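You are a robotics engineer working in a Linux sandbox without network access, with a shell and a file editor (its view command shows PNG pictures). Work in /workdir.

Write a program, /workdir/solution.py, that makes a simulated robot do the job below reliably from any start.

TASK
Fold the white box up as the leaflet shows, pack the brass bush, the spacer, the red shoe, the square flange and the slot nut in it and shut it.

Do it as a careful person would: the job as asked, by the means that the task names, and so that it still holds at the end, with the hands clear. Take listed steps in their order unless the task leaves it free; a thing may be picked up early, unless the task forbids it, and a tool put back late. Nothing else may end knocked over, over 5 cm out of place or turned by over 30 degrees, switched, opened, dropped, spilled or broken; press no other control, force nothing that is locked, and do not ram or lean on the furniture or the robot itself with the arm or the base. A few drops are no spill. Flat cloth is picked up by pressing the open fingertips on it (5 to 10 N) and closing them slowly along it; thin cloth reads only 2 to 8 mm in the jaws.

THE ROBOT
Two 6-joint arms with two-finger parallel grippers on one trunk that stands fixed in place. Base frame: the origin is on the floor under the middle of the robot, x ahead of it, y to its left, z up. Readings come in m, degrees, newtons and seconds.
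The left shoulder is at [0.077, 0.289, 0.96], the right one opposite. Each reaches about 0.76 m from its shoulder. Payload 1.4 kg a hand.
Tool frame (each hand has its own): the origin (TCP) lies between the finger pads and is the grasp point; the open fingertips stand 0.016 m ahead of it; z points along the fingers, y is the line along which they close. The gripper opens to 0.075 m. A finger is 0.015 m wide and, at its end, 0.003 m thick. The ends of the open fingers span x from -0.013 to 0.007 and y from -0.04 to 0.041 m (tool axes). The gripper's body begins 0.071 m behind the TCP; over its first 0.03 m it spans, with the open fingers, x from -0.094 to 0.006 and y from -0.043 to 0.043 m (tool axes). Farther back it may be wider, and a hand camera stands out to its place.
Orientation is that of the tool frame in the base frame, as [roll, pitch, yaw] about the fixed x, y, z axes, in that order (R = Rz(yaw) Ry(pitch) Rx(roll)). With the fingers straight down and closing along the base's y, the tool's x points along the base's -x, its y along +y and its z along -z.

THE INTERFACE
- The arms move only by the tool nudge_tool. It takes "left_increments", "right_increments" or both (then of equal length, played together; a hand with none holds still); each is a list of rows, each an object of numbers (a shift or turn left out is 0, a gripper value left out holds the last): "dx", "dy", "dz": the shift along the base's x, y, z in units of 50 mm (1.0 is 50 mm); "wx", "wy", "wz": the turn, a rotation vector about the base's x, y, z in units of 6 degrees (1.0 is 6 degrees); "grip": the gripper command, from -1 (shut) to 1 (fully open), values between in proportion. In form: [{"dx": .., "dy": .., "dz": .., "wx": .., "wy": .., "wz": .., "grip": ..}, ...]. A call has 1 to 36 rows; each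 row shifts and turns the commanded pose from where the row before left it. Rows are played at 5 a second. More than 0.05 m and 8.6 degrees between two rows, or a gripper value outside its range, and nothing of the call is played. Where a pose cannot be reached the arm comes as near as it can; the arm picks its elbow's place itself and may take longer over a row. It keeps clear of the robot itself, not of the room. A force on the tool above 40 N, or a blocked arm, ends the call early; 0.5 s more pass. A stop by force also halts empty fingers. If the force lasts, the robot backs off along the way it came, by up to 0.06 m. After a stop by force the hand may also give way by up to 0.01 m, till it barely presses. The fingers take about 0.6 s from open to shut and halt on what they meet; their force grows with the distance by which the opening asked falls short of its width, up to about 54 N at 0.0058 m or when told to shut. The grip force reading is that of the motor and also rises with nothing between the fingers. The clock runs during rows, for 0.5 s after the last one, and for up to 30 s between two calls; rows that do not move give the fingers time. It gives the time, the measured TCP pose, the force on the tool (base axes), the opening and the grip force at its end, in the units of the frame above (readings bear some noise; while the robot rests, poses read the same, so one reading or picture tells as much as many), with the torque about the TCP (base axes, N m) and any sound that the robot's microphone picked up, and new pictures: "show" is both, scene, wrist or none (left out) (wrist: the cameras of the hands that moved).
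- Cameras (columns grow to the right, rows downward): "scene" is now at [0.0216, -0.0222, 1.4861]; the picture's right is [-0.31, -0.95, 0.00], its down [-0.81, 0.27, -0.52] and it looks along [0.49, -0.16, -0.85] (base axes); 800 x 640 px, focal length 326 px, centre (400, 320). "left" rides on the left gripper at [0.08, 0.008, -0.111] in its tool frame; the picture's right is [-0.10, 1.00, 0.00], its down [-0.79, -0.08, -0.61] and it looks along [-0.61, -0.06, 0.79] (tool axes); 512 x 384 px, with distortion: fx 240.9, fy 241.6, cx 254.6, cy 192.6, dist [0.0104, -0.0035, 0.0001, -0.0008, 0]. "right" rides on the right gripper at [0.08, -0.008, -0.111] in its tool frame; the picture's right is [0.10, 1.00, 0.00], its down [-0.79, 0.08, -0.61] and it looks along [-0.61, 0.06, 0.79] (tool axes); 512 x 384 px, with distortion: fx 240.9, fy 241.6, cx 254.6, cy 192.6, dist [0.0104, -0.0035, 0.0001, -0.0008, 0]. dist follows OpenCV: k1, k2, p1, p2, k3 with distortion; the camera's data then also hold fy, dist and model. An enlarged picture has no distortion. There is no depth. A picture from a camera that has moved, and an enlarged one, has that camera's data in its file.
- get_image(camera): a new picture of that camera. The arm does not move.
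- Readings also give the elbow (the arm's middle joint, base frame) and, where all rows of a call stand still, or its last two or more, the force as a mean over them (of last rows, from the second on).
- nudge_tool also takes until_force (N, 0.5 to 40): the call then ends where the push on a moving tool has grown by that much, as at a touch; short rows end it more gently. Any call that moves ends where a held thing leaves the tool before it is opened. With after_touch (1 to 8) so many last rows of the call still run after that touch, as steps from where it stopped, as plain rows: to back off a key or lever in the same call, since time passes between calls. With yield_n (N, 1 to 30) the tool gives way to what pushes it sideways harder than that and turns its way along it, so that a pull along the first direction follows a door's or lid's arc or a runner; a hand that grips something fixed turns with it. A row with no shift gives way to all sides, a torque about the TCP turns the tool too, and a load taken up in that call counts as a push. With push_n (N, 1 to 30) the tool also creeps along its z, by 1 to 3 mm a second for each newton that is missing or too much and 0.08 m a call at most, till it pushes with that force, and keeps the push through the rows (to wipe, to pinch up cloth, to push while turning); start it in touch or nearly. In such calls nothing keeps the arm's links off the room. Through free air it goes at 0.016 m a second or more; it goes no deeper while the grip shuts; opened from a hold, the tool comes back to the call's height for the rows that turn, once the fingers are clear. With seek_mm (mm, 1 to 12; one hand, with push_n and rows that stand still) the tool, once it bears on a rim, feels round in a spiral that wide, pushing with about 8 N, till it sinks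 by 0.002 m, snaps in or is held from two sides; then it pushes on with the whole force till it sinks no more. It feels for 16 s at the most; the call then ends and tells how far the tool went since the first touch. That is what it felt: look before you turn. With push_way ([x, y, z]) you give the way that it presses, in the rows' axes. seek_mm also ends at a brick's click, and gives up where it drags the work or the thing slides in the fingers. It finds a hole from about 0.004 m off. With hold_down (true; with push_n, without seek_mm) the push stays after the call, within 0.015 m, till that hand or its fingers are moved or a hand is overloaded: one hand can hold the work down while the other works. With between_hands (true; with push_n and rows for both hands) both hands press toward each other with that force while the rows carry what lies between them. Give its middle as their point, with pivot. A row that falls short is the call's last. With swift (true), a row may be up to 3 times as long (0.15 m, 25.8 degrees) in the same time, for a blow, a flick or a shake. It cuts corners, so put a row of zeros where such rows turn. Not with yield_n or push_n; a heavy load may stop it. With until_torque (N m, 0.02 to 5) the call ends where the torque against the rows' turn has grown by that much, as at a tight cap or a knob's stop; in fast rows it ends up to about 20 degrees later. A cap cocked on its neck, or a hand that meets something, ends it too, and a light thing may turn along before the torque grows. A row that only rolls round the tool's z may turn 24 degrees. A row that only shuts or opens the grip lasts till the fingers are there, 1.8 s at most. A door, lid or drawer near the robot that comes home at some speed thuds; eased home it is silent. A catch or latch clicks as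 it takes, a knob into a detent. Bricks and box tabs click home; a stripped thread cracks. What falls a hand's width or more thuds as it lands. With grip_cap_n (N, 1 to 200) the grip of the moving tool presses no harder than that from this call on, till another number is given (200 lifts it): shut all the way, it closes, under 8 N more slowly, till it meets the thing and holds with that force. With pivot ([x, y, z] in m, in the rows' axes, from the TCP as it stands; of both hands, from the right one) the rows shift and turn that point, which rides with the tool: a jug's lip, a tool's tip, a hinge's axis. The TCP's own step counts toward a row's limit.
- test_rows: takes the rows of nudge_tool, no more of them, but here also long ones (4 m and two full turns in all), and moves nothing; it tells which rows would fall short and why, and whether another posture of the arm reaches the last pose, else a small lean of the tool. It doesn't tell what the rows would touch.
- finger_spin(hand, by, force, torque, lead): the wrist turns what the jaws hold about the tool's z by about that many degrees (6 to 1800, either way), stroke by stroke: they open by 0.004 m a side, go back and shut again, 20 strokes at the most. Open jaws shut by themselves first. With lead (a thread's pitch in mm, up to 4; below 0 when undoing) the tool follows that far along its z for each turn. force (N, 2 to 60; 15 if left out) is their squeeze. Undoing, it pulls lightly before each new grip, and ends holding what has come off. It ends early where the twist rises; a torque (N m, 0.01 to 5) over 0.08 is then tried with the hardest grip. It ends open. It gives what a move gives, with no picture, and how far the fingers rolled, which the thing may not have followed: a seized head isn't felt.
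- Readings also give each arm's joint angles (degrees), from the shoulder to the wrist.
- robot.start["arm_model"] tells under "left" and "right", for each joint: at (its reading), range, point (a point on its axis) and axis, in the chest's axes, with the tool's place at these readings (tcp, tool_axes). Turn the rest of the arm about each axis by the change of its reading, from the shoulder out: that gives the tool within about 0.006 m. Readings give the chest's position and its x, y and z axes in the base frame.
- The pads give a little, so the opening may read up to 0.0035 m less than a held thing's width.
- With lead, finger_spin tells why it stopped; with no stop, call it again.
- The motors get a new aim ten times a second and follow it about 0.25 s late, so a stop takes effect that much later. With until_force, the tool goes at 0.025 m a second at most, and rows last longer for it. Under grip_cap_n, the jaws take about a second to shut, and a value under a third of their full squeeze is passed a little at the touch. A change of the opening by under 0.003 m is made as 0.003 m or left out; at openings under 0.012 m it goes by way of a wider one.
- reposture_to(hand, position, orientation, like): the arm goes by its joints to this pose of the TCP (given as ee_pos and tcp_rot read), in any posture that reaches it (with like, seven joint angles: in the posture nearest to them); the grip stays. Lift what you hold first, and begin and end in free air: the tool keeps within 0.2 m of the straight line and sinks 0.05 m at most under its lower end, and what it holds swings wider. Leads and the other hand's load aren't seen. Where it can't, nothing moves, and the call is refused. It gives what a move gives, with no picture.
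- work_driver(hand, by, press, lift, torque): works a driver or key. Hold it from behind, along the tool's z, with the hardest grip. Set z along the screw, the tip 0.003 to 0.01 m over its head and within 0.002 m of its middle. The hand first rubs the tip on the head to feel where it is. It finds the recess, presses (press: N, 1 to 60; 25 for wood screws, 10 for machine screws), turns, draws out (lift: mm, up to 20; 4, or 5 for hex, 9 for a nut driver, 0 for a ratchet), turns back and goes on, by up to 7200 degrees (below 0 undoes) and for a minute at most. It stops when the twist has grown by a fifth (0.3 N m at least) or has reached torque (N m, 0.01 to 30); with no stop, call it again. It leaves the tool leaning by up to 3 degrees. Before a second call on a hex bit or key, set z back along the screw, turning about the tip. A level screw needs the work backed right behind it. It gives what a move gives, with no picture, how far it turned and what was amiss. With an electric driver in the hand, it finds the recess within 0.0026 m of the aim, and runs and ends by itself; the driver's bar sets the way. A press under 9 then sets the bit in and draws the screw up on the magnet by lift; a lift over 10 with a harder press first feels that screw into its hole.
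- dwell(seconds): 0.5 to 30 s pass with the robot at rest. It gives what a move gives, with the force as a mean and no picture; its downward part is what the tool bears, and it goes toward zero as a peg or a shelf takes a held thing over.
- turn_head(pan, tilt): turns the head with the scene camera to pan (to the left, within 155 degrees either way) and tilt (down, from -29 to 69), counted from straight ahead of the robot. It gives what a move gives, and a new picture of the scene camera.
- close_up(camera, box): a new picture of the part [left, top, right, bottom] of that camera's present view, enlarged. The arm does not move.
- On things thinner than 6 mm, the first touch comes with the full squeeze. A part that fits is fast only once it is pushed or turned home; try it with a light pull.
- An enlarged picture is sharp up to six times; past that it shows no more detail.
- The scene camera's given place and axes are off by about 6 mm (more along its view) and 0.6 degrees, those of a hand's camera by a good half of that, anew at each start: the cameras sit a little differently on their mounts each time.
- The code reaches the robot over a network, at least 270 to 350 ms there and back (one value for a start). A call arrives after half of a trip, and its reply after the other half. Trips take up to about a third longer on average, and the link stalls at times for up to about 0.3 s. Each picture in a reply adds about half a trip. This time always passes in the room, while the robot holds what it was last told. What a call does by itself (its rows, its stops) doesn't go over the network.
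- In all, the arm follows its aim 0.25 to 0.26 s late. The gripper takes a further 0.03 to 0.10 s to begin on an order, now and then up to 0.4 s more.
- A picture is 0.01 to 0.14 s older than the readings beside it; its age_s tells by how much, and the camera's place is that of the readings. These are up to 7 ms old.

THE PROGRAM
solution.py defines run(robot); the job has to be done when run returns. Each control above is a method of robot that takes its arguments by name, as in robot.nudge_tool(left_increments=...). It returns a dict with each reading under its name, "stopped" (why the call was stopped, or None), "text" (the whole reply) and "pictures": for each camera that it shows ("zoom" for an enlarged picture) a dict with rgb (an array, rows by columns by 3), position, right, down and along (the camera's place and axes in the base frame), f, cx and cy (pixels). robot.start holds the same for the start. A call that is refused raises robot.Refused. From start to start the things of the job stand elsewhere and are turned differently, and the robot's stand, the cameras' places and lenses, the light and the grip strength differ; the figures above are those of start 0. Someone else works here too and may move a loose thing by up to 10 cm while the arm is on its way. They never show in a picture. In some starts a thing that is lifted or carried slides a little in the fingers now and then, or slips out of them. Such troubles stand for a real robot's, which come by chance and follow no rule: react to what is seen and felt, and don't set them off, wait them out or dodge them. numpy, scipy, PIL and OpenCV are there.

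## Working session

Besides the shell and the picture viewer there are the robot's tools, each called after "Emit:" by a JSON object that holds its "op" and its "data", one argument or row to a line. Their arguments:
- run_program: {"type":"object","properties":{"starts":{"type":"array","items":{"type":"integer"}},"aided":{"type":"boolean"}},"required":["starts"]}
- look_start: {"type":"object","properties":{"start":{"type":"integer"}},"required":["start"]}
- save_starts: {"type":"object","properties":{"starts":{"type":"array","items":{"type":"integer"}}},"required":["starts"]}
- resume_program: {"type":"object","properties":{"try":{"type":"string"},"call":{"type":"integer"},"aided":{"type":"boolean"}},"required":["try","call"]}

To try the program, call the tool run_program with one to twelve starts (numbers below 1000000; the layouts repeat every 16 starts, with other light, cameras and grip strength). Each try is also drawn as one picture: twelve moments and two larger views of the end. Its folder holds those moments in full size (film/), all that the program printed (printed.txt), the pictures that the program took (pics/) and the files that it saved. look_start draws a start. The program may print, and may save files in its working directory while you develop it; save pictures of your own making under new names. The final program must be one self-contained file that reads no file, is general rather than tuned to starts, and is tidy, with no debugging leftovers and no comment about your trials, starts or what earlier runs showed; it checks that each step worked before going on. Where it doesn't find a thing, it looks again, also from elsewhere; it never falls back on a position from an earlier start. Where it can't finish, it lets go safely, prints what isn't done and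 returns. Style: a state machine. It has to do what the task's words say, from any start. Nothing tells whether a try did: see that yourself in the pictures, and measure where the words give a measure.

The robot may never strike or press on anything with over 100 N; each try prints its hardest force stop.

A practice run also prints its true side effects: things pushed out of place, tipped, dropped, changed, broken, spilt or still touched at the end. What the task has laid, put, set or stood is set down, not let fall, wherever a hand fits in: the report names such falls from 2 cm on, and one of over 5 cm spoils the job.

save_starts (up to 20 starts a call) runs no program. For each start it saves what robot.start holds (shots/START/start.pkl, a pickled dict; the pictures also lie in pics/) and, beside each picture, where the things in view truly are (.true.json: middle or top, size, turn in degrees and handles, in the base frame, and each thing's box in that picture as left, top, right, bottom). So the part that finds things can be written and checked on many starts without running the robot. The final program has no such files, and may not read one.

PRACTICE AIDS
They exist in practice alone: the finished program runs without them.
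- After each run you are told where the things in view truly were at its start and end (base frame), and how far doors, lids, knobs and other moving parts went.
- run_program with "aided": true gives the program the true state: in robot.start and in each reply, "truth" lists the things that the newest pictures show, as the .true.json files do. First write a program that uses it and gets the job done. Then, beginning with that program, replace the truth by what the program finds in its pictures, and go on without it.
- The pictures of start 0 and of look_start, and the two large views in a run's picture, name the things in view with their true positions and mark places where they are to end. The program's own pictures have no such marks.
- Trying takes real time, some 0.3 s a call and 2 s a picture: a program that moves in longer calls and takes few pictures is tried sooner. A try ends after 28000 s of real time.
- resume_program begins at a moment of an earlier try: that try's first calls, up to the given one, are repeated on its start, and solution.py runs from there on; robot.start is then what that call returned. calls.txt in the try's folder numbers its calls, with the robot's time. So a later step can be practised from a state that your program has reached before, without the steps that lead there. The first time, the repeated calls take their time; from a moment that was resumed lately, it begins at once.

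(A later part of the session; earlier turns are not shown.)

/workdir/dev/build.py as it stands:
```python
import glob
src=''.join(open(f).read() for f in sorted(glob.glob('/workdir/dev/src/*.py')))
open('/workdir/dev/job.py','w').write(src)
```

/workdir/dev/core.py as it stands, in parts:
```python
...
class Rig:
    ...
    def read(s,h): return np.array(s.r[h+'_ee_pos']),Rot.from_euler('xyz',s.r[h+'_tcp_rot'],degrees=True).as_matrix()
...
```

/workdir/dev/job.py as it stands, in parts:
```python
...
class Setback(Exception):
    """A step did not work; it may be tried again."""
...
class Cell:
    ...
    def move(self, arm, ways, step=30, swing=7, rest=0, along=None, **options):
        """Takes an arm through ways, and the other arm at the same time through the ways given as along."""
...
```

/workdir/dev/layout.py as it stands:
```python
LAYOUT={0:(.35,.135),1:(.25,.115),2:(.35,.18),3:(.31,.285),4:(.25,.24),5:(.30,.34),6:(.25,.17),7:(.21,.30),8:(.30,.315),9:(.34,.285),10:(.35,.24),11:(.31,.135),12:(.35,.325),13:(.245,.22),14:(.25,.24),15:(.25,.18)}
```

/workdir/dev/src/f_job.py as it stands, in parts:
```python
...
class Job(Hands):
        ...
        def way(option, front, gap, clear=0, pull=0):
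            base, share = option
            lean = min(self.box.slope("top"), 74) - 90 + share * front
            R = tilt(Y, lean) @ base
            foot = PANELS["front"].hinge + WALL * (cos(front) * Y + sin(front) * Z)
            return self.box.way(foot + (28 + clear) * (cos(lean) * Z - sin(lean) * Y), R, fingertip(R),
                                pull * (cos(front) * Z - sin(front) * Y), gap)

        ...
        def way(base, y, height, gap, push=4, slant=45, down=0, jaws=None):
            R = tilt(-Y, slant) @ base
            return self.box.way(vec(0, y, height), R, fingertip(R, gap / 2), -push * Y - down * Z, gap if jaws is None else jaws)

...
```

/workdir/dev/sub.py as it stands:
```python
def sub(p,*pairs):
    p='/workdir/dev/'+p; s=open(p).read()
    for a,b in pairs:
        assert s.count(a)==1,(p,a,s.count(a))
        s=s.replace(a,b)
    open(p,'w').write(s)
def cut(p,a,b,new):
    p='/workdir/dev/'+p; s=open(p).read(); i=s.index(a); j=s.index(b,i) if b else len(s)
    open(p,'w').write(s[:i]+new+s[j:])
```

```bash
cd /workdir/dev; cat src/f_job.py; cat harness.py
```

```text
# ------------------------------------------------------------------------------------------ states

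class Job(Hands):
    """The states of the job. Each does one step and returns the next state."""

    def survey(self):
        """Finds the blank, the free part of the table and the parts, and picks where to work."""
        for arm in self.arms:
            self.park(arm)
        self.find_table()
        self.goal = Box(np.clip(0.41, self.edge + 0.088, self.edge + 0.18), min(-0.11, self.line - 0.26), 2,
                        self.box.origin[2])
        self.calibrate(self.right, [(x, y, 110, turn(Z, heading) @ ahead(lean)) for x, y, heading, lean in (
            (-60, -120, 0, 0), (-60, -60, 50, 15), (-90, -40, -30, 15))])
        level = self.box.R.T
        self.calibrate(self.left, [(x, y, 120, level @ turn(Z, heading) @ ahead(lean)) for x, y, heading, lean in (
            (-30, 260, -80, 10), (-90, 190, -45, 20), (-20, 180, -70, 35), (-130, 150, -15, 25))])
        return self.inspect

    def inspect(self):
        """Looks at the box and the parts with the arms out of the way, and picks the step that is due."""
        for arm in self.arms:
            self.park(arm)
        self.locate()
        bent = self.box.angles
        if bent["front"] < 80:
            self.find_parts()
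            if self.in_the_way():
                return self.make_room
            if self.off_place(1 if bent["far"] < 25 else 1.6):
                return self.place_blank
            steps = ((self.measured, self.measure),
                     (all(self.is_set(side, 6) for side in SIDES), self.fold_sides),
                     (min(bent["far front ear"], bent["near front ear"]) > 65, self.fold_front_ears),
                     (self.is_set("top"), self.crease_inner),
                     (bent["front"] > 7, self.raise_front),
                     (False, self.roll_front))
        elif self.box.slope("back") > 172:
            return None
        elif self.box.slope("back") > 60:
            return self.shut
        else:
            self.find_parts()
            steps = ((not self.off_place(1.6), self.place_blank),
                     (min(bent["far back ear"], bent["near back ear"]) > 76, self.fold_back_ears),
                     (all(self.is_set(name, 3) for name in LID_FLAPS), self.fold_lid_flaps),
                     (all(map(self.packed, PARTS)), self.pack),
                     (False, self.shut))
        return next(state for done, state in steps if not done)

    def in_the_way(self):
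        return sorted((name for name, spot in self.parts.items() if spot.p[1] < self.goal.origin[1] + 0.232),
                      key=lambda name: -self.parts[name].p[1])

    def packed(self, name):
        return np.all(np.abs(self.box.local(crown(name, self.parts[name])) - (0, -7, 20)) < (75, 70, 25))

    def make_room(self):
        """Sets a part aside that stands where the blank is to be folded."""
        rows = np.arange(self.goal.origin[1] + 0.245, self.line - 0.01, 0.075)[:2]
        places = [vec(x, y, self.table) for y in rows for x in self.edge + 0.036 + 0.012 * np.arange(26)]
        self.set_aside(self.in_the_way(), sorted(places, key=lambda place: abs(place[0] - 0.42) + place[1]))
        return self.inspect

    def place_blank(self):
        """Drags the blank to where both arms reach it, or turns it there about a pinned point."""
        pivot = vec(0, 60 if self.box.angles["front"] < 45 else 15, 0)
        shift, spin = self.goal.place(pivot) - self.box.place(pivot), self.goal.yaw - self.box.yaw
        if np.linalg.norm(shift) > 0.02 or abs(spin) < 3:
            self.drag(pivot, shift, 0)
        else:
            self.hold(self.left, *pivot[:2], 4)
            self.drag(pivot, 0 * shift, spin)
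            self.rise(self.left, 80)
        return self.inspect

    def measure(self):
        """Learns the errors of both arms in the postures in which they will work."""
        right, left = (functools.partial(self.inward, arm) for arm in (self.right, self.left))
        self.calibrate(self.right, [
            (0, -230, 90, right(0)), (-90, -200, 80, tilt(-X, 10) @ right(5)), (-90, -60, 110, right(20)),
            (90, -60, 110, tilt(X, 12) @ right(25)), (0, -270, 90, tilt(Y, 15) @ ahead(15))])
        self.calibrate(self.left, [
            (-40, 140, 110, tilt(-Y, 10) @ ahead(15)), (-90, 130, 100, left(10)), (0, 100, 110, left(25)),
            (90, 110, 110, tilt(X, 20) @ left(25)), (0, 80, 100, tilt(-Y, 35) @ ahead(15)),
            (-60, 40, 100, turn(Z, 40) @ left(25)), (0, 150, 80, ahead(25))])
        self.measured = True
        return self.inspect

    def fold_sides(self):
        """Curls both sides up, then presses them flat, so that they spring back to upright."""
        arm = self.right
        for side in SIDES:
            self.bend(arm, side, self.curl, [self.inward(arm, lean) for lean in (10, 20, 0)],
                      lambda: self.box.angles[side] > 58)
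        self.park(arm)
        self.hold(self.left, 0, 66)
        for side in SIDES:
            self.bend(arm, side, self.sweep, [self.inward(arm, lean) for lean in (28, 20, 38)], lambda: self.is_set(side))
        self.rise(self.left, 80)
        return self.inspect

    def fold_front_ears(self):
        self.hold(self.right, 0, -60)
        for side in SIDES:
            if self.box.angles[side + " front ear"] < 70:
                self.fold_ear(self.left, side, "front", 152)
        self.rise(self.right, 80)
        return self.inspect

    def crease_inner(self):
        """Curls the edge of the inner wall off the table, and by it folds the inner wall over onto the front wall."""
        arm, least = self.left, min(self.box.slope("top") + 3, 10)
        self.hold(self.right, 0, -60)
        R = self.bend(arm, "top", self.curl, [ahead(lean) for lean in (15, 22, 30, 38)], lambda: self.box.slope("top") > least)
        self.sweep(arm, FLAPS["top"], R, self.box.slope("top") + self.box.angles["front"])
        self.rise(self.right, 80)
        self.box.angles.update(front=12, top=68, inner=8)
        return self.inspect

    def raise_front(self):
        """Lifts the front wall by the inner wall, so that a finger can get under it."""
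        def way(option, front, gap, clear=0, pull=0):
            base, share = option
            lean = min(self.box.slope("top"), 74) - 90 + share * front
            R = tilt(Y, lean) @ base
            foot = PANELS["front"].hinge + WALL * (cos(front) * Y + sin(front) * Z)
            return self.box.way(foot + (28 + clear) * (cos(lean) * Z - sin(lean) * Y), R, fingertip(R),
                                pull * (cos(front) * Z - sin(front) * Y), gap)

        arm = self.left
        self.hold(self.right, 0, -32)
        options = [(ahead(lean), share) for share in (0.8, 0.6, 0.4) for lean in (18, 26, 34)]
        option = self.posture(arm, options, lambda option: [way(option, 0, 40, 60), way(option, 0, 40), way(option, 48, 40)])
        self.approach(arm, way(option, 0, 40, 60))
        self.move(arm, [way(option, 0, 40), way(option, 0, 0)], rest=4, grip_cap_n=20)
        self.move(arm, [way(option, front, None, pull=2) for front in (10, 20, 30, 40, 48)], rest=2)
        self.move(arm, [way(option, 35, None), way(option, 22, None)] + [way(option, 22, 40)] * 3
                  + [way(option, 22, 40, 45)], grip_cap_n=200)
        self.rise(arm, 25)
        self.rise(self.right, 80)
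        self.box.angles["front"] = 20
        return self.inspect

    def roll_front(self):
        """Pushes the front wall up, rolls the inner wall down over the ears and squeezes its tabs into the slots."""
        def way(base, y, height, gap, push=4, slant=45, down=0, jaws=None):
            R = tilt(-Y, slant) @ base
            return self.box.way(vec(0, y, height), R, fingertip(R, gap / 2), -push * Y - down * Z, gap if jaws is None else jaws)

        arm = self.left
        self.hold(self.right, 0, -60)
        base = self.posture(arm, [ahead(lean) for lean in (10, 18, 26, 34)], lambda R: [
            way(R, 130, 3, OPEN), way(R, 81, 38, OPEN), way(R, 83, 5, 10, slant=0), way(R, 83, 80, 30, slant=0)])
        self.approach(arm, way(base, 150, 75, OPEN, 0))
        self.move(arm, [way(base, y, height, OPEN, push) for y, height, push in (
            (146, 12, 0), (143, 1, 0), (127, 1, 1), (118, 5, 4), (110, 16, 4), (102, 26, 4), (92, 32, 4), (81, 35, 4))],
            step=15, rest=2)
        if self.box.local(arm.finger(OPEN / 2))[1] > 102:
            raise Setback("the front wall has not come up")
        self.move(arm, [way(base, 82, 35, gap, 3) for gap in (66, 58, 50, 43)])
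        self.move(arm, [way(base, 83, height, gap, 3, slant, down) for slant, gap, height, down in (
            (33, 39, 31, 1), (20, 36, 26, 3), (10, 33, 22, 6), (0, 30, 17, 10))], swing=5)
        self.move(arm, [way(base, 83, 17, gap, 1, 0, 7) for gap in (26, 26, 25)])
        heard = self.clicks
        for height in (15, 18, 13, 21):
            self.move(arm, [way(base, 84, height, 24, 0, 0)] * 2 + [way(base, 83, height + 2, 10, 0, -3, jaws=0)], rest=4)
            if arm.gap < 12:
                self.move(arm, [way(base, 83, height, 10, 0, 0, down, jaws=0) for down in (15, 15, 3)]
                          + [way(base, 87, height, 18, 0, 0)], rest=3)
            if self.clicks > heard:
                break
        else:
            raise Setback("the tabs have not clicked home")
        self.move(arm, [way(base, 90, 25, 24, 0, 0)])
        self.rise(arm, 80)
        self.rise(self.right, 80)
        self.box.angles.update({"front": 90, "top": 86, "inner": 94, "far": 89, "near": 89,
                                "far front ear": 90, "near front ear": 90})
        return self.inspect

    def fold_back_ears(self):
        self.clamp()
        for side in SIDES:
            if self.box.angles[side + " back ear"] < 80:
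                self.fold_ear(self.right, side, "back", 156)
        self.unclamp()
        return self.inspect

    def fold_lid_flaps(self):
        """Sets the wings so far in that they enter by themselves; the tuck keeps its spring, which holds the lid."""
        name = next(name for name in LID_FLAPS if not self.is_set(name))
        options = [ahead(lean) for lean in (10, 18, 26)] if name == "tuck" else [
            self.inward(self.right, lean) for lean in (0, 10, -10)]
        self.bend(self.right, name, self.curl, options, lambda: self.is_set(name))
        return self.inspect

    def pack(self):
        """Lays one more part in the box; one that no hand can bring there is first fetched nearer."""
        waiting = [name for name in PARTS if not self.packed(name)]
        for name in waiting:
            headings = self.box.yaw + (vec(0, 12, -12) if PARTS[name].round else vec(0))
            if self.transfer(name, [(self.box.place(vec(*PARTS[name].slot, CARD)), headings)]):
                return self.inspect
        self.set_aside(waiting, [self.box.place(vec(x, y, 0)) for y in (160, 200) for x in (-20, 30, -50)])
        return self.inspect

    def shut(self):
        """Takes the lid over until the wings are in, and holds it there with the right hand."""
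        arm, light = self.right, self.box.slope("back") < 112
        if light:
            self.clamp()
        if self.box.slope("back") < 18:
            self.lift_lid()
        rest = min(self.box.slope("back"), 140)
        R = self.posture(arm, [tilt(Y, 34) @ ahead(lean) for lean in (10, 0, 20, 30)],
                         lambda R: [self.on_lid(R, swing, 118) for swing in (rest, 89, 150)])
        start = self.on_lid(R, rest, 118, away=30)
        self.travel(arm, arm.above(start, 70))
        self.move(arm, [start] + [self.on_lid(R, swing, 118, push=swing > 90) for swing in np.arange(rest, 113, 6)],
                  step=15, rest=1)
        if light:
            self.unclamp()
        self.move(arm, [self.on_lid(R, swing, 118, push=1) for swing in np.arange(max(rest, 115), 141, 5)], step=15)
        self.move(arm, [self.on_lid(R, 142, 60, gap, 2) for gap in (0, 15, 30, 45, 60, OPEN, OPEN)]
                  + [self.on_lid(R, 155, reach, OPEN, 2) for reach in (58, 67)], step=10, rest=2)
        self.box.angles.update({"back": 90, "lid": 61, "far back ear": 90, "near back ear": 90})
        self.locate()
        return self.tuck_in

    def lift_lid(self):
        """Lifts the lid by its far wing, so that a finger can get under it."""
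        def way(R, angle, gap, height=0):
            along, up = sin(angle) * Z - cos(angle) * Y, cos(angle) * Z + sin(angle) * Y
            return self.box.way(PANELS["back"].hinge + 79 * X + 150 * along + 22 * up + height * Z, R, vec(0, 0, 8), gap=gap)

        arm, first = self.right, self.box.angles["back"]
        options = [tilt(X, tip) @ self.inward(arm, lean) for tip in (5, 10) for lean in (10, 0, 20)]
        R = self.posture(arm, options, lambda R: [way(R, 0, 30), way(R, 0, 30, 70), way(R, 65, 30), way(R, 65, 30, 50)])
        self.approach(arm, way(R, first, 30, 70))
        self.move(arm, [way(R, first, 30)] * 2 + [way(R, first, 0)], rest=5, grip_cap_n=8)
        self.move(arm, [way(R, angle, None) for angle in np.arange(first + 5, 70, 6)], step=15, rest=1)
        self.move(arm, [way(R, angle, None) for angle in range(60, 30, -6)] + [way(R, 32, 30)] * 3, step=15, grip_cap_n=200)
        self.rise(arm, 90)
        self.park(arm)
        self.box.angles.update(back=22, lid=4)
        self.locate()

    def tuck_in(self):
        """The left fingers fold the tuck down by its edge and guide it in, while the right hand presses the lid."""
        def guide(R, y, z, push=0):
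            return self.box.way(vec(0, y, z), R, fingertip(R, -3), -push * Y, 0)

        def straddle(swing, push, backing):
            return self.on_lid(tilt(Y, 0.8 * (155 - swing)) @ base, swing, 67 + 0.15 * (swing - 155), OPEN, push, 0, backing)

        arm, swing, base = self.left, np.clip(self.box.slope("back"), 146, 160), self.box.R.T @ self.right.aim.R
        crease = PANELS["back"].hinge + WALL * Z + LID * turn(-X, swing) @ -Y
        slopes = np.linspace(swing + self.box.angles["tuck"], 275, 7)
        path = [crease + FLAPS["tuck"].length * turn(-X, slope) @ -Y - 13 * Z for slope in slopes]
        R = self.posture(arm, [tilt(-Y, 25) @ ahead(lean) for lean in (18, 26, 34)],
                         lambda R: [guide(R, 120, 110), guide(R, 60, 55)])
        self.travel(arm, guide(R, path[0][1] + 25, path[0][2]))
        self.move(arm, [guide(R, y, z, push) for (_, y, z), push in zip(path, np.linspace(0, 3, 7))], step=8, rest=2,
                  along=[straddle(swing + 3, push, push - 1) for push in np.linspace(2, 3.5, 7)])
        self.move(arm, [guide(R, y, z, 3) for y, z in ((58, 64), (61, 60), (64, 59), (69, 59))], step=8, rest=2,
                  along=[straddle(swing, 6, 2.5) for swing in (163, 167, 171, 174)])
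        self.move(arm, [guide(R, 78, 60), guide(R, 95, 66)], along=[straddle(174, 4, 1), straddle(175, 4, 0)])
        self.move(self.right, [straddle(180, 5, 0)], rest=3)
        self.rise(self.right, 60)
        self.rise(arm, 60)
        self.box.angles.update(back=88, lid=92, tuck=88)
        return self.inspect

    def recover(self):
        self.let_go()
        return self.inspect if self.goal else self.survey


def run(robot):
    job, visits = Job(robot), Counter()
    state = job.survey
    while state:
        visits[state.__name__] += 1
        try:
            state = state()
        except Setback as trouble:
            print(f"{state.__name__}: {trouble}")
            state = job.recover
"""Development harness: checkpoints, truth log, optional truth in place of vision."""
import sys,pickle,os,traceback,time
sys.path.insert(0,'/workdir/dev')
exec(open('/workdir/dev/build.py').read())
import job
from job import *
np.set_printoptions(precision=1,suppress=True,linewidth=200)
TRUE={'front wall':'front','wall top':'top','inner wall':'inner','back wall':'back','lid':'lid','left side':'far','right side':'near','left front ear':'far front ear','right front ear':'near front ear','left back ear':'far back ear','right back ear':'near back ear','left lid wing':'far wing','right lid wing':'near wing','lid flap':'tuck'}
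SHORT={'far front ear':'fF','near front ear':'nF','far back ear':'fB','near back ear':'nB','far wing':'fW','near wing':'nW'}
KNOWN={'time_s','stopped','text','pictures','truth','heard','chest position','chest axes','head pan, tilt'}
class Tap:
    def __init__(s,robot,n=0): s.r=robot; s.n=n; s.start=robot.start; s.Refused=robot.Refused; s.T={}; s.last=robot.start; s.shots=[]; s.calls=[]; s.sounds=''; s.note(robot.start)
    def note(s,r):
        s.now={x['name'].replace('white box ',''):x for x in r.get('truth') or []}; s.T.update(s.now)
    def __getattr__(s,k):
        def f(**a):
            r=getattr(s.r,k)(**a); s.n+=1; s.note(r); s.sounds+=str(r.get('heard') or '')+(' STOP:'+r['stopped'][11:70] if r.get('stopped') else '')
            if 'left_ee_pos' in r: s.last=r
            odd=[x for x in r if x not in KNOWN and not x.startswith(('left_','right_')) and 'allow' not in x and 'stops so' not in x and r[x]] 
            if odd: s.sounds+=' KEYS:'+str({x:str(r[x])[:200] for x in odd})
            s.calls.append((k,a,r['text']))
            return r
        return f
LOG=None
LAYOUT={}
exec(open('/workdir/dev/layout.py').read())
def log(*a): print(*a,file=LOG,flush=True)
class Dev(Job):
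    truthful=True; table=.74; lost=.095
    def angles(s,fresh=True):
        T=s.robot.now if fresh else s.robot.T
        return {TRUE.get(n,n):t['now'] for n,t in T.items() if 'now' in t}
    def true_box(s):
        T=s.robot.T; b=T['white box']; yaw=wrap(b['yaw']-180); now=s.robot.now
        P=[(PANELS[TRUE[n]].hinge[:2]*([1,1]),np.array(now[n]['pivot'][:2])) for n in('front wall','back wall','left side','right side') if n in now]
        if len(P)>1:
            a=np.array([p for p,_ in P]); c=np.array([p for _,p in P])*1000; a0=a-a.mean(0); c0=c-c.mean(0)
            y=np.degrees(np.arctan2((a0[:,0]*c0[:,1]-a0[:,1]*c0[:,0]).sum(),(a0*c0).sum())); yaw=yaw+np.clip(y-yaw,-.5,.5)*.7
        return Box(*b['centre'][:2],yaw,.74,{**dict.fromkeys(PANELS,0.),**s.angles(False)})
    def brief(s):
        T=s.robot.now; o=''
        if 'white box' in T and s.box: b=T['white box']; d=s.box.local(np.array(b['centre'])).round().astype(int); y=wrap(b['yaw']-180-s.box.yaw); o=(f"box{d} {y:.0f}" if abs(d).max()>1 or abs(y)>1 else '')+(f" tilt{b['tilt']}" if b['tilt'] else '')
        A=s.angles(); old=s.__dict__.setdefault('seen',{})
        o+=' '+' '.join(f'{SHORT.get(n,n)}={v:.0f}' for n,v in A.items() if abs(v-old.get(n,0))>.7)
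        old.update({n:v for n,v in A.items() if abs(v-old.get(n,0))>.7})
        return o
    def play(s,commands,**k):
        f=sys._getframe(1)
        if f.f_code.co_name=='move': f=f.f_back
        name=f.f_code.co_name; n=s.fine.get(name,999)
        def show(arm):
            p=arm.pose(); J=arm.chain(arm.q)[3]; fl=J@(arm.FLEX*arm.torques()); p=Way(p.p-fl[:3],exp_rot(-fl[3:])@p.R); b=s.box or Box(0,0,0,.74); snd=s.robot.sounds; s.robot.sounds=''
            tips=sorted([b.local(p.p+p.R@fingertip(p.R,y*arm.gap/2)/1000).round().astype(int) for y in((-1,1) if arm.gap>8 else (0,))],key=lambda t:t[2])
            log(s.robot.n,f'{name}:{f.f_lineno}',arm.name[0],*tips,f"g{arm.gap:.1f}"+(f"/{s.robot.last[arm.name+'_grip_force']:.0f}" if 0.5<arm.gap<74 else ''),'F',(arm.effort()@b.R).round().astype(int),f"ft{np.linalg.norm(s.robot.last[arm.name+'_ft_force']):.0f}",s.brief(),snd,f'APART {s.apart():.0f}'*int(s.apart()<20))
            if name in s.probe: s.err(arm)
        for i in range(0,len(commands),n):
            try: super().play(commands[i:i+n],**k)
            finally:
                if not(name in('travel','rise') and s.quiet):
                    if s.film and s.box and name in s.film: s.peek()
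                    [show(a) for a in commands[0] if f.f_code.co_name!='play']
            if any(np.linalg.norm(a.read[0]-a.command[0])>s.lost for a in commands[0]): raise RuntimeError('lost command')
    def anchor(s,arm):
        lag=lambda:np.r_[1000*(arm.read[0]-arm.command[0]),np.degrees(log_rot(arm.read[1]@arm.command[1].T))]
        a=lag(); t=s.robot.last['time_s']; super().anchor(arm); log(s.robot.n,'anchor',arm.name,a,lag(),round(s.robot.last['time_s']-t,1))
    def apart(s):
        H=s.hulls(); axes=np.vstack([np.eye(3),s.left.pose().R.T,s.right.pose().R.T]).T
        return 1000*min(np.maximum((a@axes).min(0)-(b@axes).max(0),(b@axes).min(0)-(a@axes).max(0)).max() for a in H[:5] for b in H[9:14])
    def err(s,arm):
        v=s.hand_view(arm); h=arm.pose(); b=s.true_box()
        x,i,m=v.fit(lambda n:(b,corrected(v.camera,n,h.p+h.R@[0,0,.016])),np.repeat([.03,.008],3),False)
        log('   err',np.degrees(x[:3]),x[3:]*1000@b.R,round(m,2),'sd',1000*np.sqrt(np.diag(np.linalg.inv(i)))[3:])
    def peek(s,r=.17):
        s.scene_view(s.box.place(vec(*s.focus)),r)
    def keep(s,kind,v):
        s.robot.shots.append(dict(n=s.robot.n,kind=kind,cam=v.camera,hidden=v.hidden,T=dict(s.robot.T),now=list(s.robot.now),box=s.box and (s.box.origin,s.box.yaw,dict(s.box.angles))))
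    def locate(s,arm=None):
        if not s.truthful:
            r=super().locate(arm); log(s.robot.n,'locate',s.box.origin*1000,round(s.box.yaw,1),s.brief()); return r
        v=s.hand_view(arm) if arm else s.scene_view(s.box.place(vec(0,-50,0)) if s.box else vec(.45,-.25,.74),.3 if s.box else .45)
        s.keep(arm.name if arm else 'scene',v); b=s.true_box()
        b.angles={**(s.box.angles if s.box else b.angles),**s.angles()}
        s.box=b; log(s.robot.n,'locate',b.origin*1000,round(b.yaw,1),s.brief())
    def find_table(s):
        s.table=.74; s.face(vec(.45,-.1,.74)); s.locate(); s.edge,s.line=LAYOUT[int(os.getcwd().split('start')[-1])%16]
    def true_part(s,name):
        t=s.robot.T[name]; return Spot(vec(*t['centre'][:2],t['foot_top_z'][0]),t['yaw'])
    def find_parts(s):
        v=s.scene_view(); s.keep('parts',v); s.parts={n:s.true_part(n) for n in PARTS}
    def find_part(s,name,arm):
        v=s.hand_view(arm); s.keep(name,v); s.parts[name]=s.true_part(name); return s.parts[name]
    def posture(s,arm,options,needs):
        o=super().posture(arm,options,needs); m=arm.margin(needs(o))
        if m<10: log('   posture',sys._getframe(1).f_code.co_name,[i for i,x in enumerate(options) if x is o],round(m))
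        return o
    def route(s,name,targets):
        t=time.time(); r=super().route(name,targets); log('route',name,r and (r[0].name,r[1],r[2],round(r[3]),round(r[5])),round(time.time()-t,1)); return r
    def check_hand(s,arm):
        x,m=super().check_hand(arm); log(s.robot.n,'hand',arm.name[0],np.degrees(x[:3]),x[3:]*1000,round(m,2)); return x,m
def run(robot,resume=None,stop=None,film=(),focus=(0,30,20),truthful=True,quiet=True,goal=(.44,-.12,2),cls=None,edge=.35,fine={},probe=(),most=999,state=None,setbacks=2):
    global LOG
    LOG=open('log.txt','w'); saves={}; cls=cls or Dev; count=0
    if resume:
        saves=pickle.load(open(f'/workdir/runs/{resume[0]}/saves.pkl','rb')); saves={k:v for k,v in saves.items() if k<=resume[1]}
        name,blob=saves[resume[1]]; j=cls.__new__(cls); j.__dict__.update(pickle.loads(blob)); T=j.robot; j.robot=Tap(robot,resume[1]); j.robot.T={**T,**j.robot.T}
    else:
        j=cls(Tap(robot)); name='survey'
    [a.__dict__.setdefault('lessons',a.__dict__.get('views')) for a in j.arms]; j.__dict__.setdefault('table',.74); [a.__dict__.setdefault('vigour',1.) for a in j.arms]
    name=state or name; j.__dict__.setdefault('clicks',0); [a.__dict__.setdefault('adrift',True) for a in j.arms]; j.fine=fine; j.probe=probe; j.film,j.focus,j.truthful,j.quiet=film,focus,truthful,quiet
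    try:
        while name:
            saves[j.robot.n]=(name,pickle.dumps({**{k:v for k,v in j.__dict__.items() if not callable(v)},'robot':j.robot.T})); log('==',name,j.robot.n,j.robot.last.get('time_s')); count+=1
            if count>most: break
            if name==stop: break
            try: nxt=getattr(j,name)(); name=nxt and nxt.__name__
            except Setback as e:
                log('SETBACK',e); print('SETBACK',name,str(e)[:90]); setbacks-=1; name=setbacks>=0 and 'recover'
    except Exception: log(traceback.format_exc()); print('EXCEPTION')
    finally:
        if j.box: j.peek(); log('end',j.angles())
        pickle.dump(saves,open('saves.pkl','wb')); pickle.dump(j.robot.shots,open('shots.pkl','wb')); pickle.dump(j.robot.calls,open('calls.pkl','wb'))
```

```bash
cd /workdir; cat dev/show.sh; cat dev/brief.sh; sed -n 1,60p runs/110_start1/log.txt | cut -c1-170; grep -n "def roll_front" -A45 dev/f_job_103.bak | sed -n 20,50p
```

```text
#!/bin/sh
# compact view of the newest run's log
d=$(ls -d /workdir/runs/${1:-}* | tail -1); grep -v " locate \| anchor " $d/log.txt | cut -c1-150 | sed 's/box\[0 0 [12]\] -\?0//; s/  */ /g; s/\[ /[/g'
#!/bin/sh
/workdir/dev/show.sh $1 | grep -v "touch:\|curl:87\|curl:88\|transfer:\|== inspect\| hand " | grep -v "^[0-9]* [a-z_]*:[0-9]* .* ft[0-9]* *$" | sed 's/KEYS.*//; s/\[[-0-9]* [-0-9]* [-0-9]*\] g/g/' | cut -c1-125
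== roll_front 283 648.5
285 locate [ 414. -151.  740.] -3.2  
286 hold:830 r [  2 -58   3] g0.0 F [  0  -1 -19] ft22    
288 locate [ 414. -151.  740.] -3.2  
289 roll_front:1256 l [  0 148  39] [ 0 95 91] g74.6 F [ 1 -2 -2] ft1    
290 roll_front:1256 l [ -1 143   4] [-1 91 57] g74.6 F [ 1 -4 -4] ft1    
291 roll_front:1256 l [  0 112   9] [ 0 60 63] g74.9 F [ 0 -2  1] ft5  front=24 far=89  
292 roll_front:1256 l [-2 97 23] [-1 43 74] g74.9 F [-1 -2  6] ft5  front=54 fF=85 nF=84 far=87 near=85  
293 roll_front:1256 l [-2 83 30] [-1 29 82] g74.9 F [-1 -2  4] ft6 box[0 0 2] 0 front=81 fF=88 nF=89 near=84  
294 roll_front:1261 l [-1 79 36] [-1 44 71] g49.6/1 F [ 0 -1  2] ft7  top=67 front=89 nF=96 fF=91 near=85  
295 roll_front:1261 l [-1 79 37] [-1 48 67] g42.9/0 F [ 0 -1  1] ft2    
296 roll_front:1262 l [-1 78 36] [-1 46 58] g38.7/0 F [ 1 -3 -3] ft4  top=69 front=90 fF=92 nF=97 far=87 near=85  
297 roll_front:1262 l [ 0 77 29] [ 0 44 42] g35.8/1 F [ 0 -2 -3] ft5  top=94 inner=12 nF=94 far=90  
300 roll_front:1262 l [ 0 77 21] [ 0 48 24] g29.4/2 F [ 0 -3 -9] ft9  top=99 inner=43 fF=90 nF=90 near=91  STOP:row 3 (left hand): the held thing left the tool; the comma
301 roll_front:1262 l [ 0 78 14] [ 0 48 15] g29.4/3 F [ 0 -3 -6] ft10  inner=51  
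302 roll_front:1264 l [ 1 54 13] [ 0 77 13] g23.0/15 F [-1  0 -4] ft5  inner=61 front=89 top=97  
303 roll_front:1264 l [ 0 77 12] [ 1 54 13] g23.0/15 F [-1  0 -4] ft5    
304 roll_front:1267 l [ 0 77 13] [ 0 54 14] g23.0/12 F [  2  -2 -13] ft13    
305 roll_front:1268 l [ 0 76 13] [ 0 59 14] g16.3/55 F [  2  -1 -13] ft16  inner=90 top=78  
306 roll_front:1268 l [ 0 76 13] [ 0 61 14] g15.0/42 F [  2  -1 -13] ft16  inner=96 top=74  
307 roll_front:1272 l [ 2 59  6] [ 2 78  6] g18.9/12 F [ 1  1 -4] ft6  inner=86 front=89 top=80  
308 roll_front:1272 l [ 2 59  6] [ 2 78  6] g18.9/11 F [ 1  1 -4] ft7    
309 roll_front:1267 l [ 0 58 12] [ 0 77 12] g18.6/9 F [ 0  0 -1] ft8 box[0 0 5] 0 tilt2 inner=87 back=2  
310 roll_front:1268 l [ 0 68  8] [ 0 76  8] g8.6/50 F [-1  1  1] ft6 box[0 0 2] 0 front=90 inner=108 top=72 back=0  
311 roll_front:1268 l [ 2 68  8] [ 2 76  8] g8.6/50 F [ -2   1 -11] ft16    
312 roll_front:1268 l [ 2 68  8] [ 2 76  8] g8.6/50 F [ -2   1 -11] ft16    
313 roll_front:1272 l [ 2 70  7] [ 2 78  7] g8.6/50 F [-1  1  0] ft5 box[0 0 2] 0   
314 roll_front:1272 l [ 0 65 14] [ 0 84 14] g18.6/0 F [0 1 0] ft3  inner=97 top=82 click, click 
315 roll_front:1272 l [ 0 84 14] [ 0 65 15] g18.6/0 F [ 0  1 -1] ft1    
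316 roll_front:1277 l [-1 62 21] [-1 87 21] g24.6/0 F [0 1 1] ft2    
== inspect 318 708.0
end {'top': 82.1, 'inner': 97.0, 'front': 89.5, 'back': 0.0, 'near front ear': 89.6, 'far front ear': 89.6, 'far back ear': -39.5, 'far': 90.4, 'near back ear': -38.9}
167-        self.move(arm, [way(base, 0, gap, 14, 83, 1, 14) for gap in (26, 26, 26, 22, 22)])
168-        self.move(arm, [way(base, 0, 10, 10, 83, 1, 3, jaws=0)], rest=4)
169-        if arm.gap > 14:
170-            raise Setback("the inner wall has not gone down")
171-        self.move(arm, [way(base, 0, 24, 10, 90, 0, 0)], rest=3)
172-        self.rise(arm, 80)
173-        self.rise(self.right, 80)
174-        self.box.angles.update({"front": 90, "top": 86, "inner": 94, "far": 89, "near": 89,
175-                                "far front ear": 90, "near front ear": 90})
176-        return self.inspect
177-
178-    def fold_back_ears(self):
179-        self.clamp()
180-        for side in SIDES:
181-            if self.box.angles[side + " back ear"] < 80:
182-                self.fold_ear(self.right, side, "back", 156)
183-        self.unclamp()
184-        return self.inspect
185-
186-    def fold_lid_flaps(self):
187-        """Sets the wings so far in that they enter by themselves; the tuck keeps its spring, which holds the lid."""
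188-        name = next(name for name in LID_FLAPS if not self.is_set(name))
189-        options = [ahead(lean) for lean in (10, 18, 26)] if name == "tuck" else [
190-            self.inward(self.right, lean) for lean in (0, 10, -10)]
191-        self.bend(self.right, name, self.curl, options, lambda: self.is_set(name))
192-        return self.inspect
193-
```

```bash
cd /workdir; sed -n 8,40p runs/111_start1/log.txt | cut -c1-170; echo; grep -n "roll_front" runs/108_start1/log.txt | cut -c1-170 | head -30
```

```text
294 roll_front:1264 l [ 1 53 14] [ 1 78 14] g25.0/3 F [ 0  0 -5] ft6  inner=57 fF=90 nF=90  STOP:row 2 (left hand): the held thing left the tool; the comman KEYS:{'stoppe
295 roll_front:1267 l [ 1 69 18] [ 1 77 18] g8.6/56 F [ 0  1 -2] ft3 box[0 0 2] 0 inner=112 top=68  
296 roll_front:1269 l [-1 67 13] [-1 85 13] g18.2/0 F [0 0 0] ft3  front=90 inner=105 top=70  
297 roll_front:1267 l [ 0 69 21] [ 0 77 21] g8.6/56 F [ 1  1 -3] ft7 box[0 0 3] 0 tilt1 inner=111 front=90 back=1  
298 roll_front:1269 l [ 1 64 17] [ 1 82 17] g18.2/0 F [ 1  0 -4] ft3  inner=106 front=90 back=0  
299 roll_front:1267 l [ 1 69 16] [ 1 78 17] g8.6/56 F [ 1  1 -4] ft3 box[1 0 2] -1 inner=110 front=90  
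300 roll_front:1269 l [ 0 66 13] [ 0 84 13] g18.2/0 F [ 0  0 -2] ft2  front=90 inner=105 near=90  
301 roll_front:1267 l [ 1 69 24] [ 1 77 25] g8.6/56 F [ 1  1 -4] ft7 box[1 0 3] -1 tilt1 inner=110 front=90 back=1  
302 roll_front:1269 l [ 2 66 22] [ 2 84 22] g18.2/0 F [ 0  0 -3] ft5  top=74 inner=97 front=89 back=0  
SETBACK the tabs have not clicked home
== recover 302 698.6
303 let_go:1087 l [ 1 58 22] [ 1 90 22] g32.3/0 F [ 0  0 -3] ft4    
305 let_go:1087 r [ -6 -60   2] [  8 -60   3] g14.1/0 F [ 0  0 -1] ft1 box[-1  0  2] -1 inner=57 top=61 front=52 nF=86 fF=88 near=88  
== inspect 306 705.5
308 anchor left [ 2.7  1.2 -0.8  0.1  0.3  0.3] [-0.7  0.1 -0.1  0.   0.1  0.1] 1.0
310 anchor right [ 0.2 -1.5 -0.6  0.3 -0.2  0.5] [ 0.1  0.2 -0.3  0.2 -0.3  0.5] 1.0
311 locate [ 413. -151.  740.] -4.0 box[0 0 2] 0 
== roll_front 312 718.8
314 locate [ 413. -151.  740.] -3.6 box[0 0 2] -0 
315 hold:830 r [  1 -60   3] g0.0 F [  0   0 -21] ft16    
317 locate [ 413. -151.  740.] -3.7  
318 roll_front:1256 l [-1 77 35] [-2 24 88] g74.9 F [0 0 3] ft6  top=60 front=90 nF=90 fF=90  
319 roll_front:1261 l [ 0 77 37] [ 0 47 67] g42.6/1 F [-1  1  3] ft3    
320 roll_front:1262 l [-2 77  9] [-2 47 10] g30.4/1 F [ 0 -2 -6] ft4  inner=72 front=88 top=82  
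321 roll_front:1264 l [-3 52  7] [-3 77  7] g25.6/0 F [ 0  0 -1] ft5  inner=76 top=85  
322 roll_front:1267 l [-2 67 15] [-2 76 16] g8.3/55 F [ 1  1 -4] ft7 box[ 0 -1  4] -0 tilt2 inner=110 front=90 top=70 back=2  
323 roll_front:1269 l [ 0 64 13] [ 0 83 13] g18.2/0 F [0 1 0] ft3  inner=108 back=0  
324 roll_front:1267 l [ 2 68 21] [ 2 77 21] g8.3/56 F [ 0  1 -1] ft6 box[ 0 -1  3] -0 tilt1 inner=110 back=1  
325 roll_front:1269 l [ 2 66 17] [ 2 85 17] g18.2/0 F [ 0  0 -1] ft3  inner=105 front=90 back=0  
326 roll_front:1267 l [ 4 67 17] [ 4 76 18] g8.3/56 F [ 0  1 -3] ft6 box[ 0 -1  3] -0 tilt1 inner=110 front=90 top=71 back=1  
327 roll_front:1269 l [ 2 66 12] [ 2 84 12] g18.2/0 F [ 0  0 -1] ft2  inner=109 top=70 back=0  
328 roll_front:1267 l [ 3 67 23] [ 3 76 24] g8.6/56 F [ 0  1 -3] ft6 box[ 1 -1  3] -0 tilt1 inner=110 back=1  
329 roll_front:1269 l [ 2 65 21] [ 2 83 21] g18.2/0 F [ 0  0 -1] ft4  inner=109 back=0  

46:== roll_front 283 647.7
50:289 roll_front:1256 l [ -1 147  26] [-1 95 79] g74.6 F [ 1 -3 -2] ft2    
51:290 roll_front:1256 l [ -1 126   4] [-2 74 58] g74.6 F [ 1 -4 -3] ft4    
52:291 roll_front:1256 l [ 0 96 27] [ 0 42 78] g74.9 F [-1 -4  3] ft6  front=58 fF=86 nF=84 far=87 near=85  
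53:292 roll_front:1256 l [ 0 84 32] [ 0 30 84] g74.9 F [ 0 -5  1] ft3 box[0 0 2] 0 front=81 fF=88 nF=88  
54:293 roll_front:1261 l [ 0 78 38] [ 0 48 68] g42.6/1 F [ 0 -2  1] ft4  top=67 front=89 fF=92 nF=96  
55:294 roll_front:1262 l [ 1 77 35] [ 1 46 53] g35.8/1 F [ 1 -4 -5] ft6  top=77 inner=9 front=91 fF=93 nF=98 far=88  
56:297 roll_front:1262 l [ 1 77 21] [ 1 44 28] g33.3/2 F [ 0 -2 -5] ft10  top=98 inner=32 fF=90 nF=90 far=90 near=90  STOP:row 4 (left hand): the held thing left the tool
57:298 roll_front:1262 l [ 0 77 12] [ 0 48 13] g29.4/3 F [ 0 -3 -7] ft10  inner=52  
58:301 roll_front:1264 l [-3 57  1] [-3 79  1] g21.8/0 F [-1  0 -4] ft6  inner=88 front=89 top=79  STOP:row 4 (left hand): the held thing left the tool; the comman KEYS:{
59:302 roll_front:1264 l [-3 57  1] [-3 79  1] g21.8/0 F [-1  0 -4] ft5    
60:303 roll_front:1265 l [-3 69  1] [-3 77  1] g8.3/56 F [0 0 2] ft8  front=90 inner=112 top=68  
61:304 roll_front:1265 l [-3 69  1] [-3 77  1] g8.3/56 F [0 0 2] ft9    
62:305 roll_front:1268 l [-1 62  6] [-1 86  6] g24.3/0 F [0 1 0] ft2  inner=105 top=70  
```

```bash
cd /workdir/dev; cat > /tmp/p.py <<'E'
exec(open('/workdir/dev/sub.py').read())
cut('src/f_job.py','        heard = self.clicks\n','        else:\n            raise Setback("the tabs have not clicked home")','''        heard = self.clicks
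        self.move(arm, [way(base, 84, 13, 24, 0, 0)] * 2 + [way(base, 83, 14, 10, 0, -2, jaws=8)], rest=4)
        for gap in (9.5, 8.8, 10.2, 0, 9.5, 8.8, 10.2):
            if self.clicks > heard:
                break
            self.move(arm, [way(base, 85, 11, 16, 0, 0)] * 3 + [way(base, 83, 10, 10, 0, 0, 3, jaws=gap)], rest=4)
''')
E
python3 /tmp/p.py; grep -n "heard = self" -A14 src/f_job.py; cd ..; cat > solution.py <<'E'
import sys; sys.path.insert(0,'/workdir/dev'); import harness
def run(robot): harness.run(robot,resume=('108_start1',283),state='roll_front',most=1,setbacks=0)
E
```

```text
167:        heard = self.clicks
168-        self.move(arm, [way(base, 84, 13, 24, 0, 0)] * 2 + [way(base, 83, 14, 10, 0, -2, jaws=8)], rest=4)
169-        for gap in (9.5, 8.8, 10.2, 0, 9.5, 8.8, 10.2):
170-            if self.clicks > heard:
171-                break
172-            self.move(arm, [way(base, 85, 11, 16, 0, 0)] * 3 + [way(base, 83, 10, 10, 0, 0, 3, jaws=gap)], rest=4)
173-        else:
174-            raise Setback("the tabs have not clicked home")
175-        self.move(arm, [way(base, 90, 25, 24, 0, 0)])
176-        self.rise(arm, 80)
177-        self.rise(self.right, 80)
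178-        self.box.angles.update({"front": 90, "top": 86, "inner": 94, "far": 89, "near": 89,
179-                                "far front ear": 90, "near front ear": 90})
180-        return self.inspect
181-
```

Emit:
{"op": "resume_program", "data": {
  "try": "108_start1",
  "call": 283,
  "aided": true
}}

```text
start 1: the program ran to its end; ended at 702 s after 24 calls; force stops 0; side effects: sample box is still touched; sample box front is still touched; sample box inner is still touched; picture: runs/112_start1/film.png
truly, at the start (base frame, m): white box middle [0.419, -0.306, 0.741], turned 168.0 degrees; brass bush middle [0.586, -0.112, 0.75], turned -172.0 degrees; white box inside top [0.419, -0.308, 0.743], turned 168.0 degrees; spacer middle [0.608, 0.077, 0.748], turned -112.0 degrees; red shoe middle [0.462, 0.112, 0.749], turned -104.0 degrees; square flange middle [0.448, -0.062, 0.748], turned -89.0 degrees; slot nut middle [0.492, 0.02, 0.75], turned 65.0 degrees; white box right side middle [0.31, -0.283, 0.741], turned to 0.0 degrees (shut 90.0, open 0.0); white box right back ear middle [0.288, -0.386, 0.741], turned to 0.0 degrees (shut 90.0, open 0.0); white box back wall middle [0.397, -0.41, 0.741], turned to -0.0 degrees (shut 90.0, open 0.0); white box right front ear middle [0.333, -0.178, 0.741], turned to -0.0 degrees (shut 90.0, open 0.0); white box front wall middle [0.441, -0.202, 0.741], turned to -0.0 degrees (shut 90.0, open 0.0); black collet nut middle [0.339, 0.429, 0.752], turned 0.0 degrees; black collet nut middle [0.339, 0.344, 0.752], turned 0.0 degrees; white box wall top middle [0.447, -0.175, 0.741], turned to -0.0 degrees (shut 90.0, open 0.0); white box left side middle [0.528, -0.329, 0.741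], turned to 0.0 degrees (shut 90.0, open 0.0)
truly, at the end (base frame, m): white box middle [0.414, -0.151, 0.741], turned 177.0 degrees; brass bush middle [0.308, 0.102, 0.75], turned 144.0 degrees; white box inside top [0.414, -0.153, 0.743], turned 177.0 degrees; spacer middle [0.405, 0.103, 0.748], turned -115.0 degrees; red shoe middle [0.462, 0.112, 0.749], turned -104.0 degrees; square flange middle [0.525, 0.101, 0.748], turned -21.0 degrees; slot nut middle [0.361, 0.103, 0.75], turned 179.0 degrees; white box front wall middle [0.419, -0.07, 0.766], turned to 89.9 degrees (shut 90.0, open 0.0); white box inner wall middle [0.419, -0.077, 0.769], turned to 109.0 degrees (shut 90.0, open 0.0); white box wall top middle [0.419, -0.073, 0.792], turned to 69.5 degrees (shut 90.0, open 0.0); white box back wall middle [0.408, -0.257, 0.741], turned to 0.1 degrees (shut 90.0, open 0.0); white box right front ear middle [0.361, -0.069, 0.766], turned to 89.6 degrees (shut 90.0, open 0.0); white box left front ear middle [0.476, -0.076, 0.766], turned to 89.6 degrees (shut 90.0, open 0.0); white box left side middle [0.5, -0.156, 0.766], turned to 90.6 degrees (shut 90.0, open 0.0); white box left back ear middle [0.512, -0.256, 0.766], turned to -39.5 degrees (shut 90.0, open 0.0); white box right side middle [0.328, -0.146, 0.766], turned to 89.5 degrees (shut 90.0, open 0.0)
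truly, parts that move: white box right side turns from 90 (shut) to 0 (open) degrees: 0 at the start, 0 to 90.6 on the way, 89.5 at the end; white box right back ear turns from 90 (shut) to 0 (open) degrees: 0 at the start, -39 to 0 on the way, -39 at the end; white box back wall turns from 90 (shut) to 0 (open) degrees: -0 at the start, -0 to 1.4 on the way, 0.1 at the end; white box right front ear turns from 90 (shut) to 0 (open) degrees: -0 at the start, -0 to 91.8 on the way, 89.6 at the end; white box front wall turns from 90 (shut) to 0 (open) degrees: -0 at the start, -0 to 90.5 on the way, 89.9 at the end; white box wall top turns from 90 (shut) to 0 (open) degrees: -0 at the start, -0 to 98.7 on the way, 69.5 at the end; white box left side turns from 90 (shut) to 0 (open) degrees: 0 at the start, 0 to 90.6 on the way, 90.6 at the end; white box lid flap turns from 90 (shut) to 0 (open) degrees: 0.3 at the start, 0.3 to 0.3 on the way, 0.3 at the end
SETBACK roll_front the tabs have not clicked home
```

```bash
cd /workdir; dev/show.sh | tail -22
```

```text
== roll_front 283 648.5
286 hold:830 r [2 -58 3] g0.0 F [0 -1 -19] ft21 
289 roll_front:1256 l [-5 87 30] [-5 33 82] g74.9 F [1 -6 1] ft4 front=77 nF=88 fF=88 far=86 near=84 
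290 roll_front:1261 l [-4 81 35] [-4 51 65] g42.9/1 F [1 -3 1] ft4 top=68 front=86 nF=92 fF=89 
293 roll_front:1262 l [-1 49 14] [-1 78 14] g28.8/3 F [0 -3 -8] ft10 inner=52 front=90 top=99 nF=90 fF=90 far=91 near=91 STOP:row 10 (left hand): t
296 roll_front:1264 l [0 52 13] [0 77 13] g24.6/4 F [0 0 -5] ft3 inner=58 STOP:row 2 (left hand): the held thing left the tool; the comman KEYS:
297 roll_front:1266 l [0 60 18] [0 75 18] g15.4/41 F [1 2 -5] ft6 box[0 0 3] 0 tilt1 inner=93 top=75 back=1 
298 roll_front:1270 l [1 67 12] [1 77 12] g9.9/19 F [1 1 -6] ft10 inner=108 front=90 top=70 back=0 near=90 
299 roll_front:1270 l [2 67 12] [2 77 12] g9.9/12 F [1 0 -7] ft5 
300 roll_front:1270 l [2 68 10] [2 78 10] g10.2/3 F [0 1 -5] ft4 
301 roll_front:1270 l [1 69 10] [1 77 10] g8.3/56 F [0 0 -6] ft7 inner=109 top=71 
302 roll_front:1270 l [1 67 10] [1 77 10] g9.9/6 F [0 0 -6] ft7 top=70 
303 roll_front:1270 l [0 68 8] [0 78 8] g9.9/10 F [0 1 -3] ft5 
306 roll_front:1270 l [1 68 9] [1 78 9] g10.2/2 F [0 0 -5] ft6 STOP:row 8 (left hand): the held thing left the tool; the comman KEYS:{'stoppe
SETBACK the tabs have not clicked home
end {'front': 89.9, 'inner': 109.0, 'top': 69.5, 'back': 0.1, 'near front ear': 89.6, 'far front ear': 89.6, 'far': 90.6, 'far back ear': -39.5, 'near
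```

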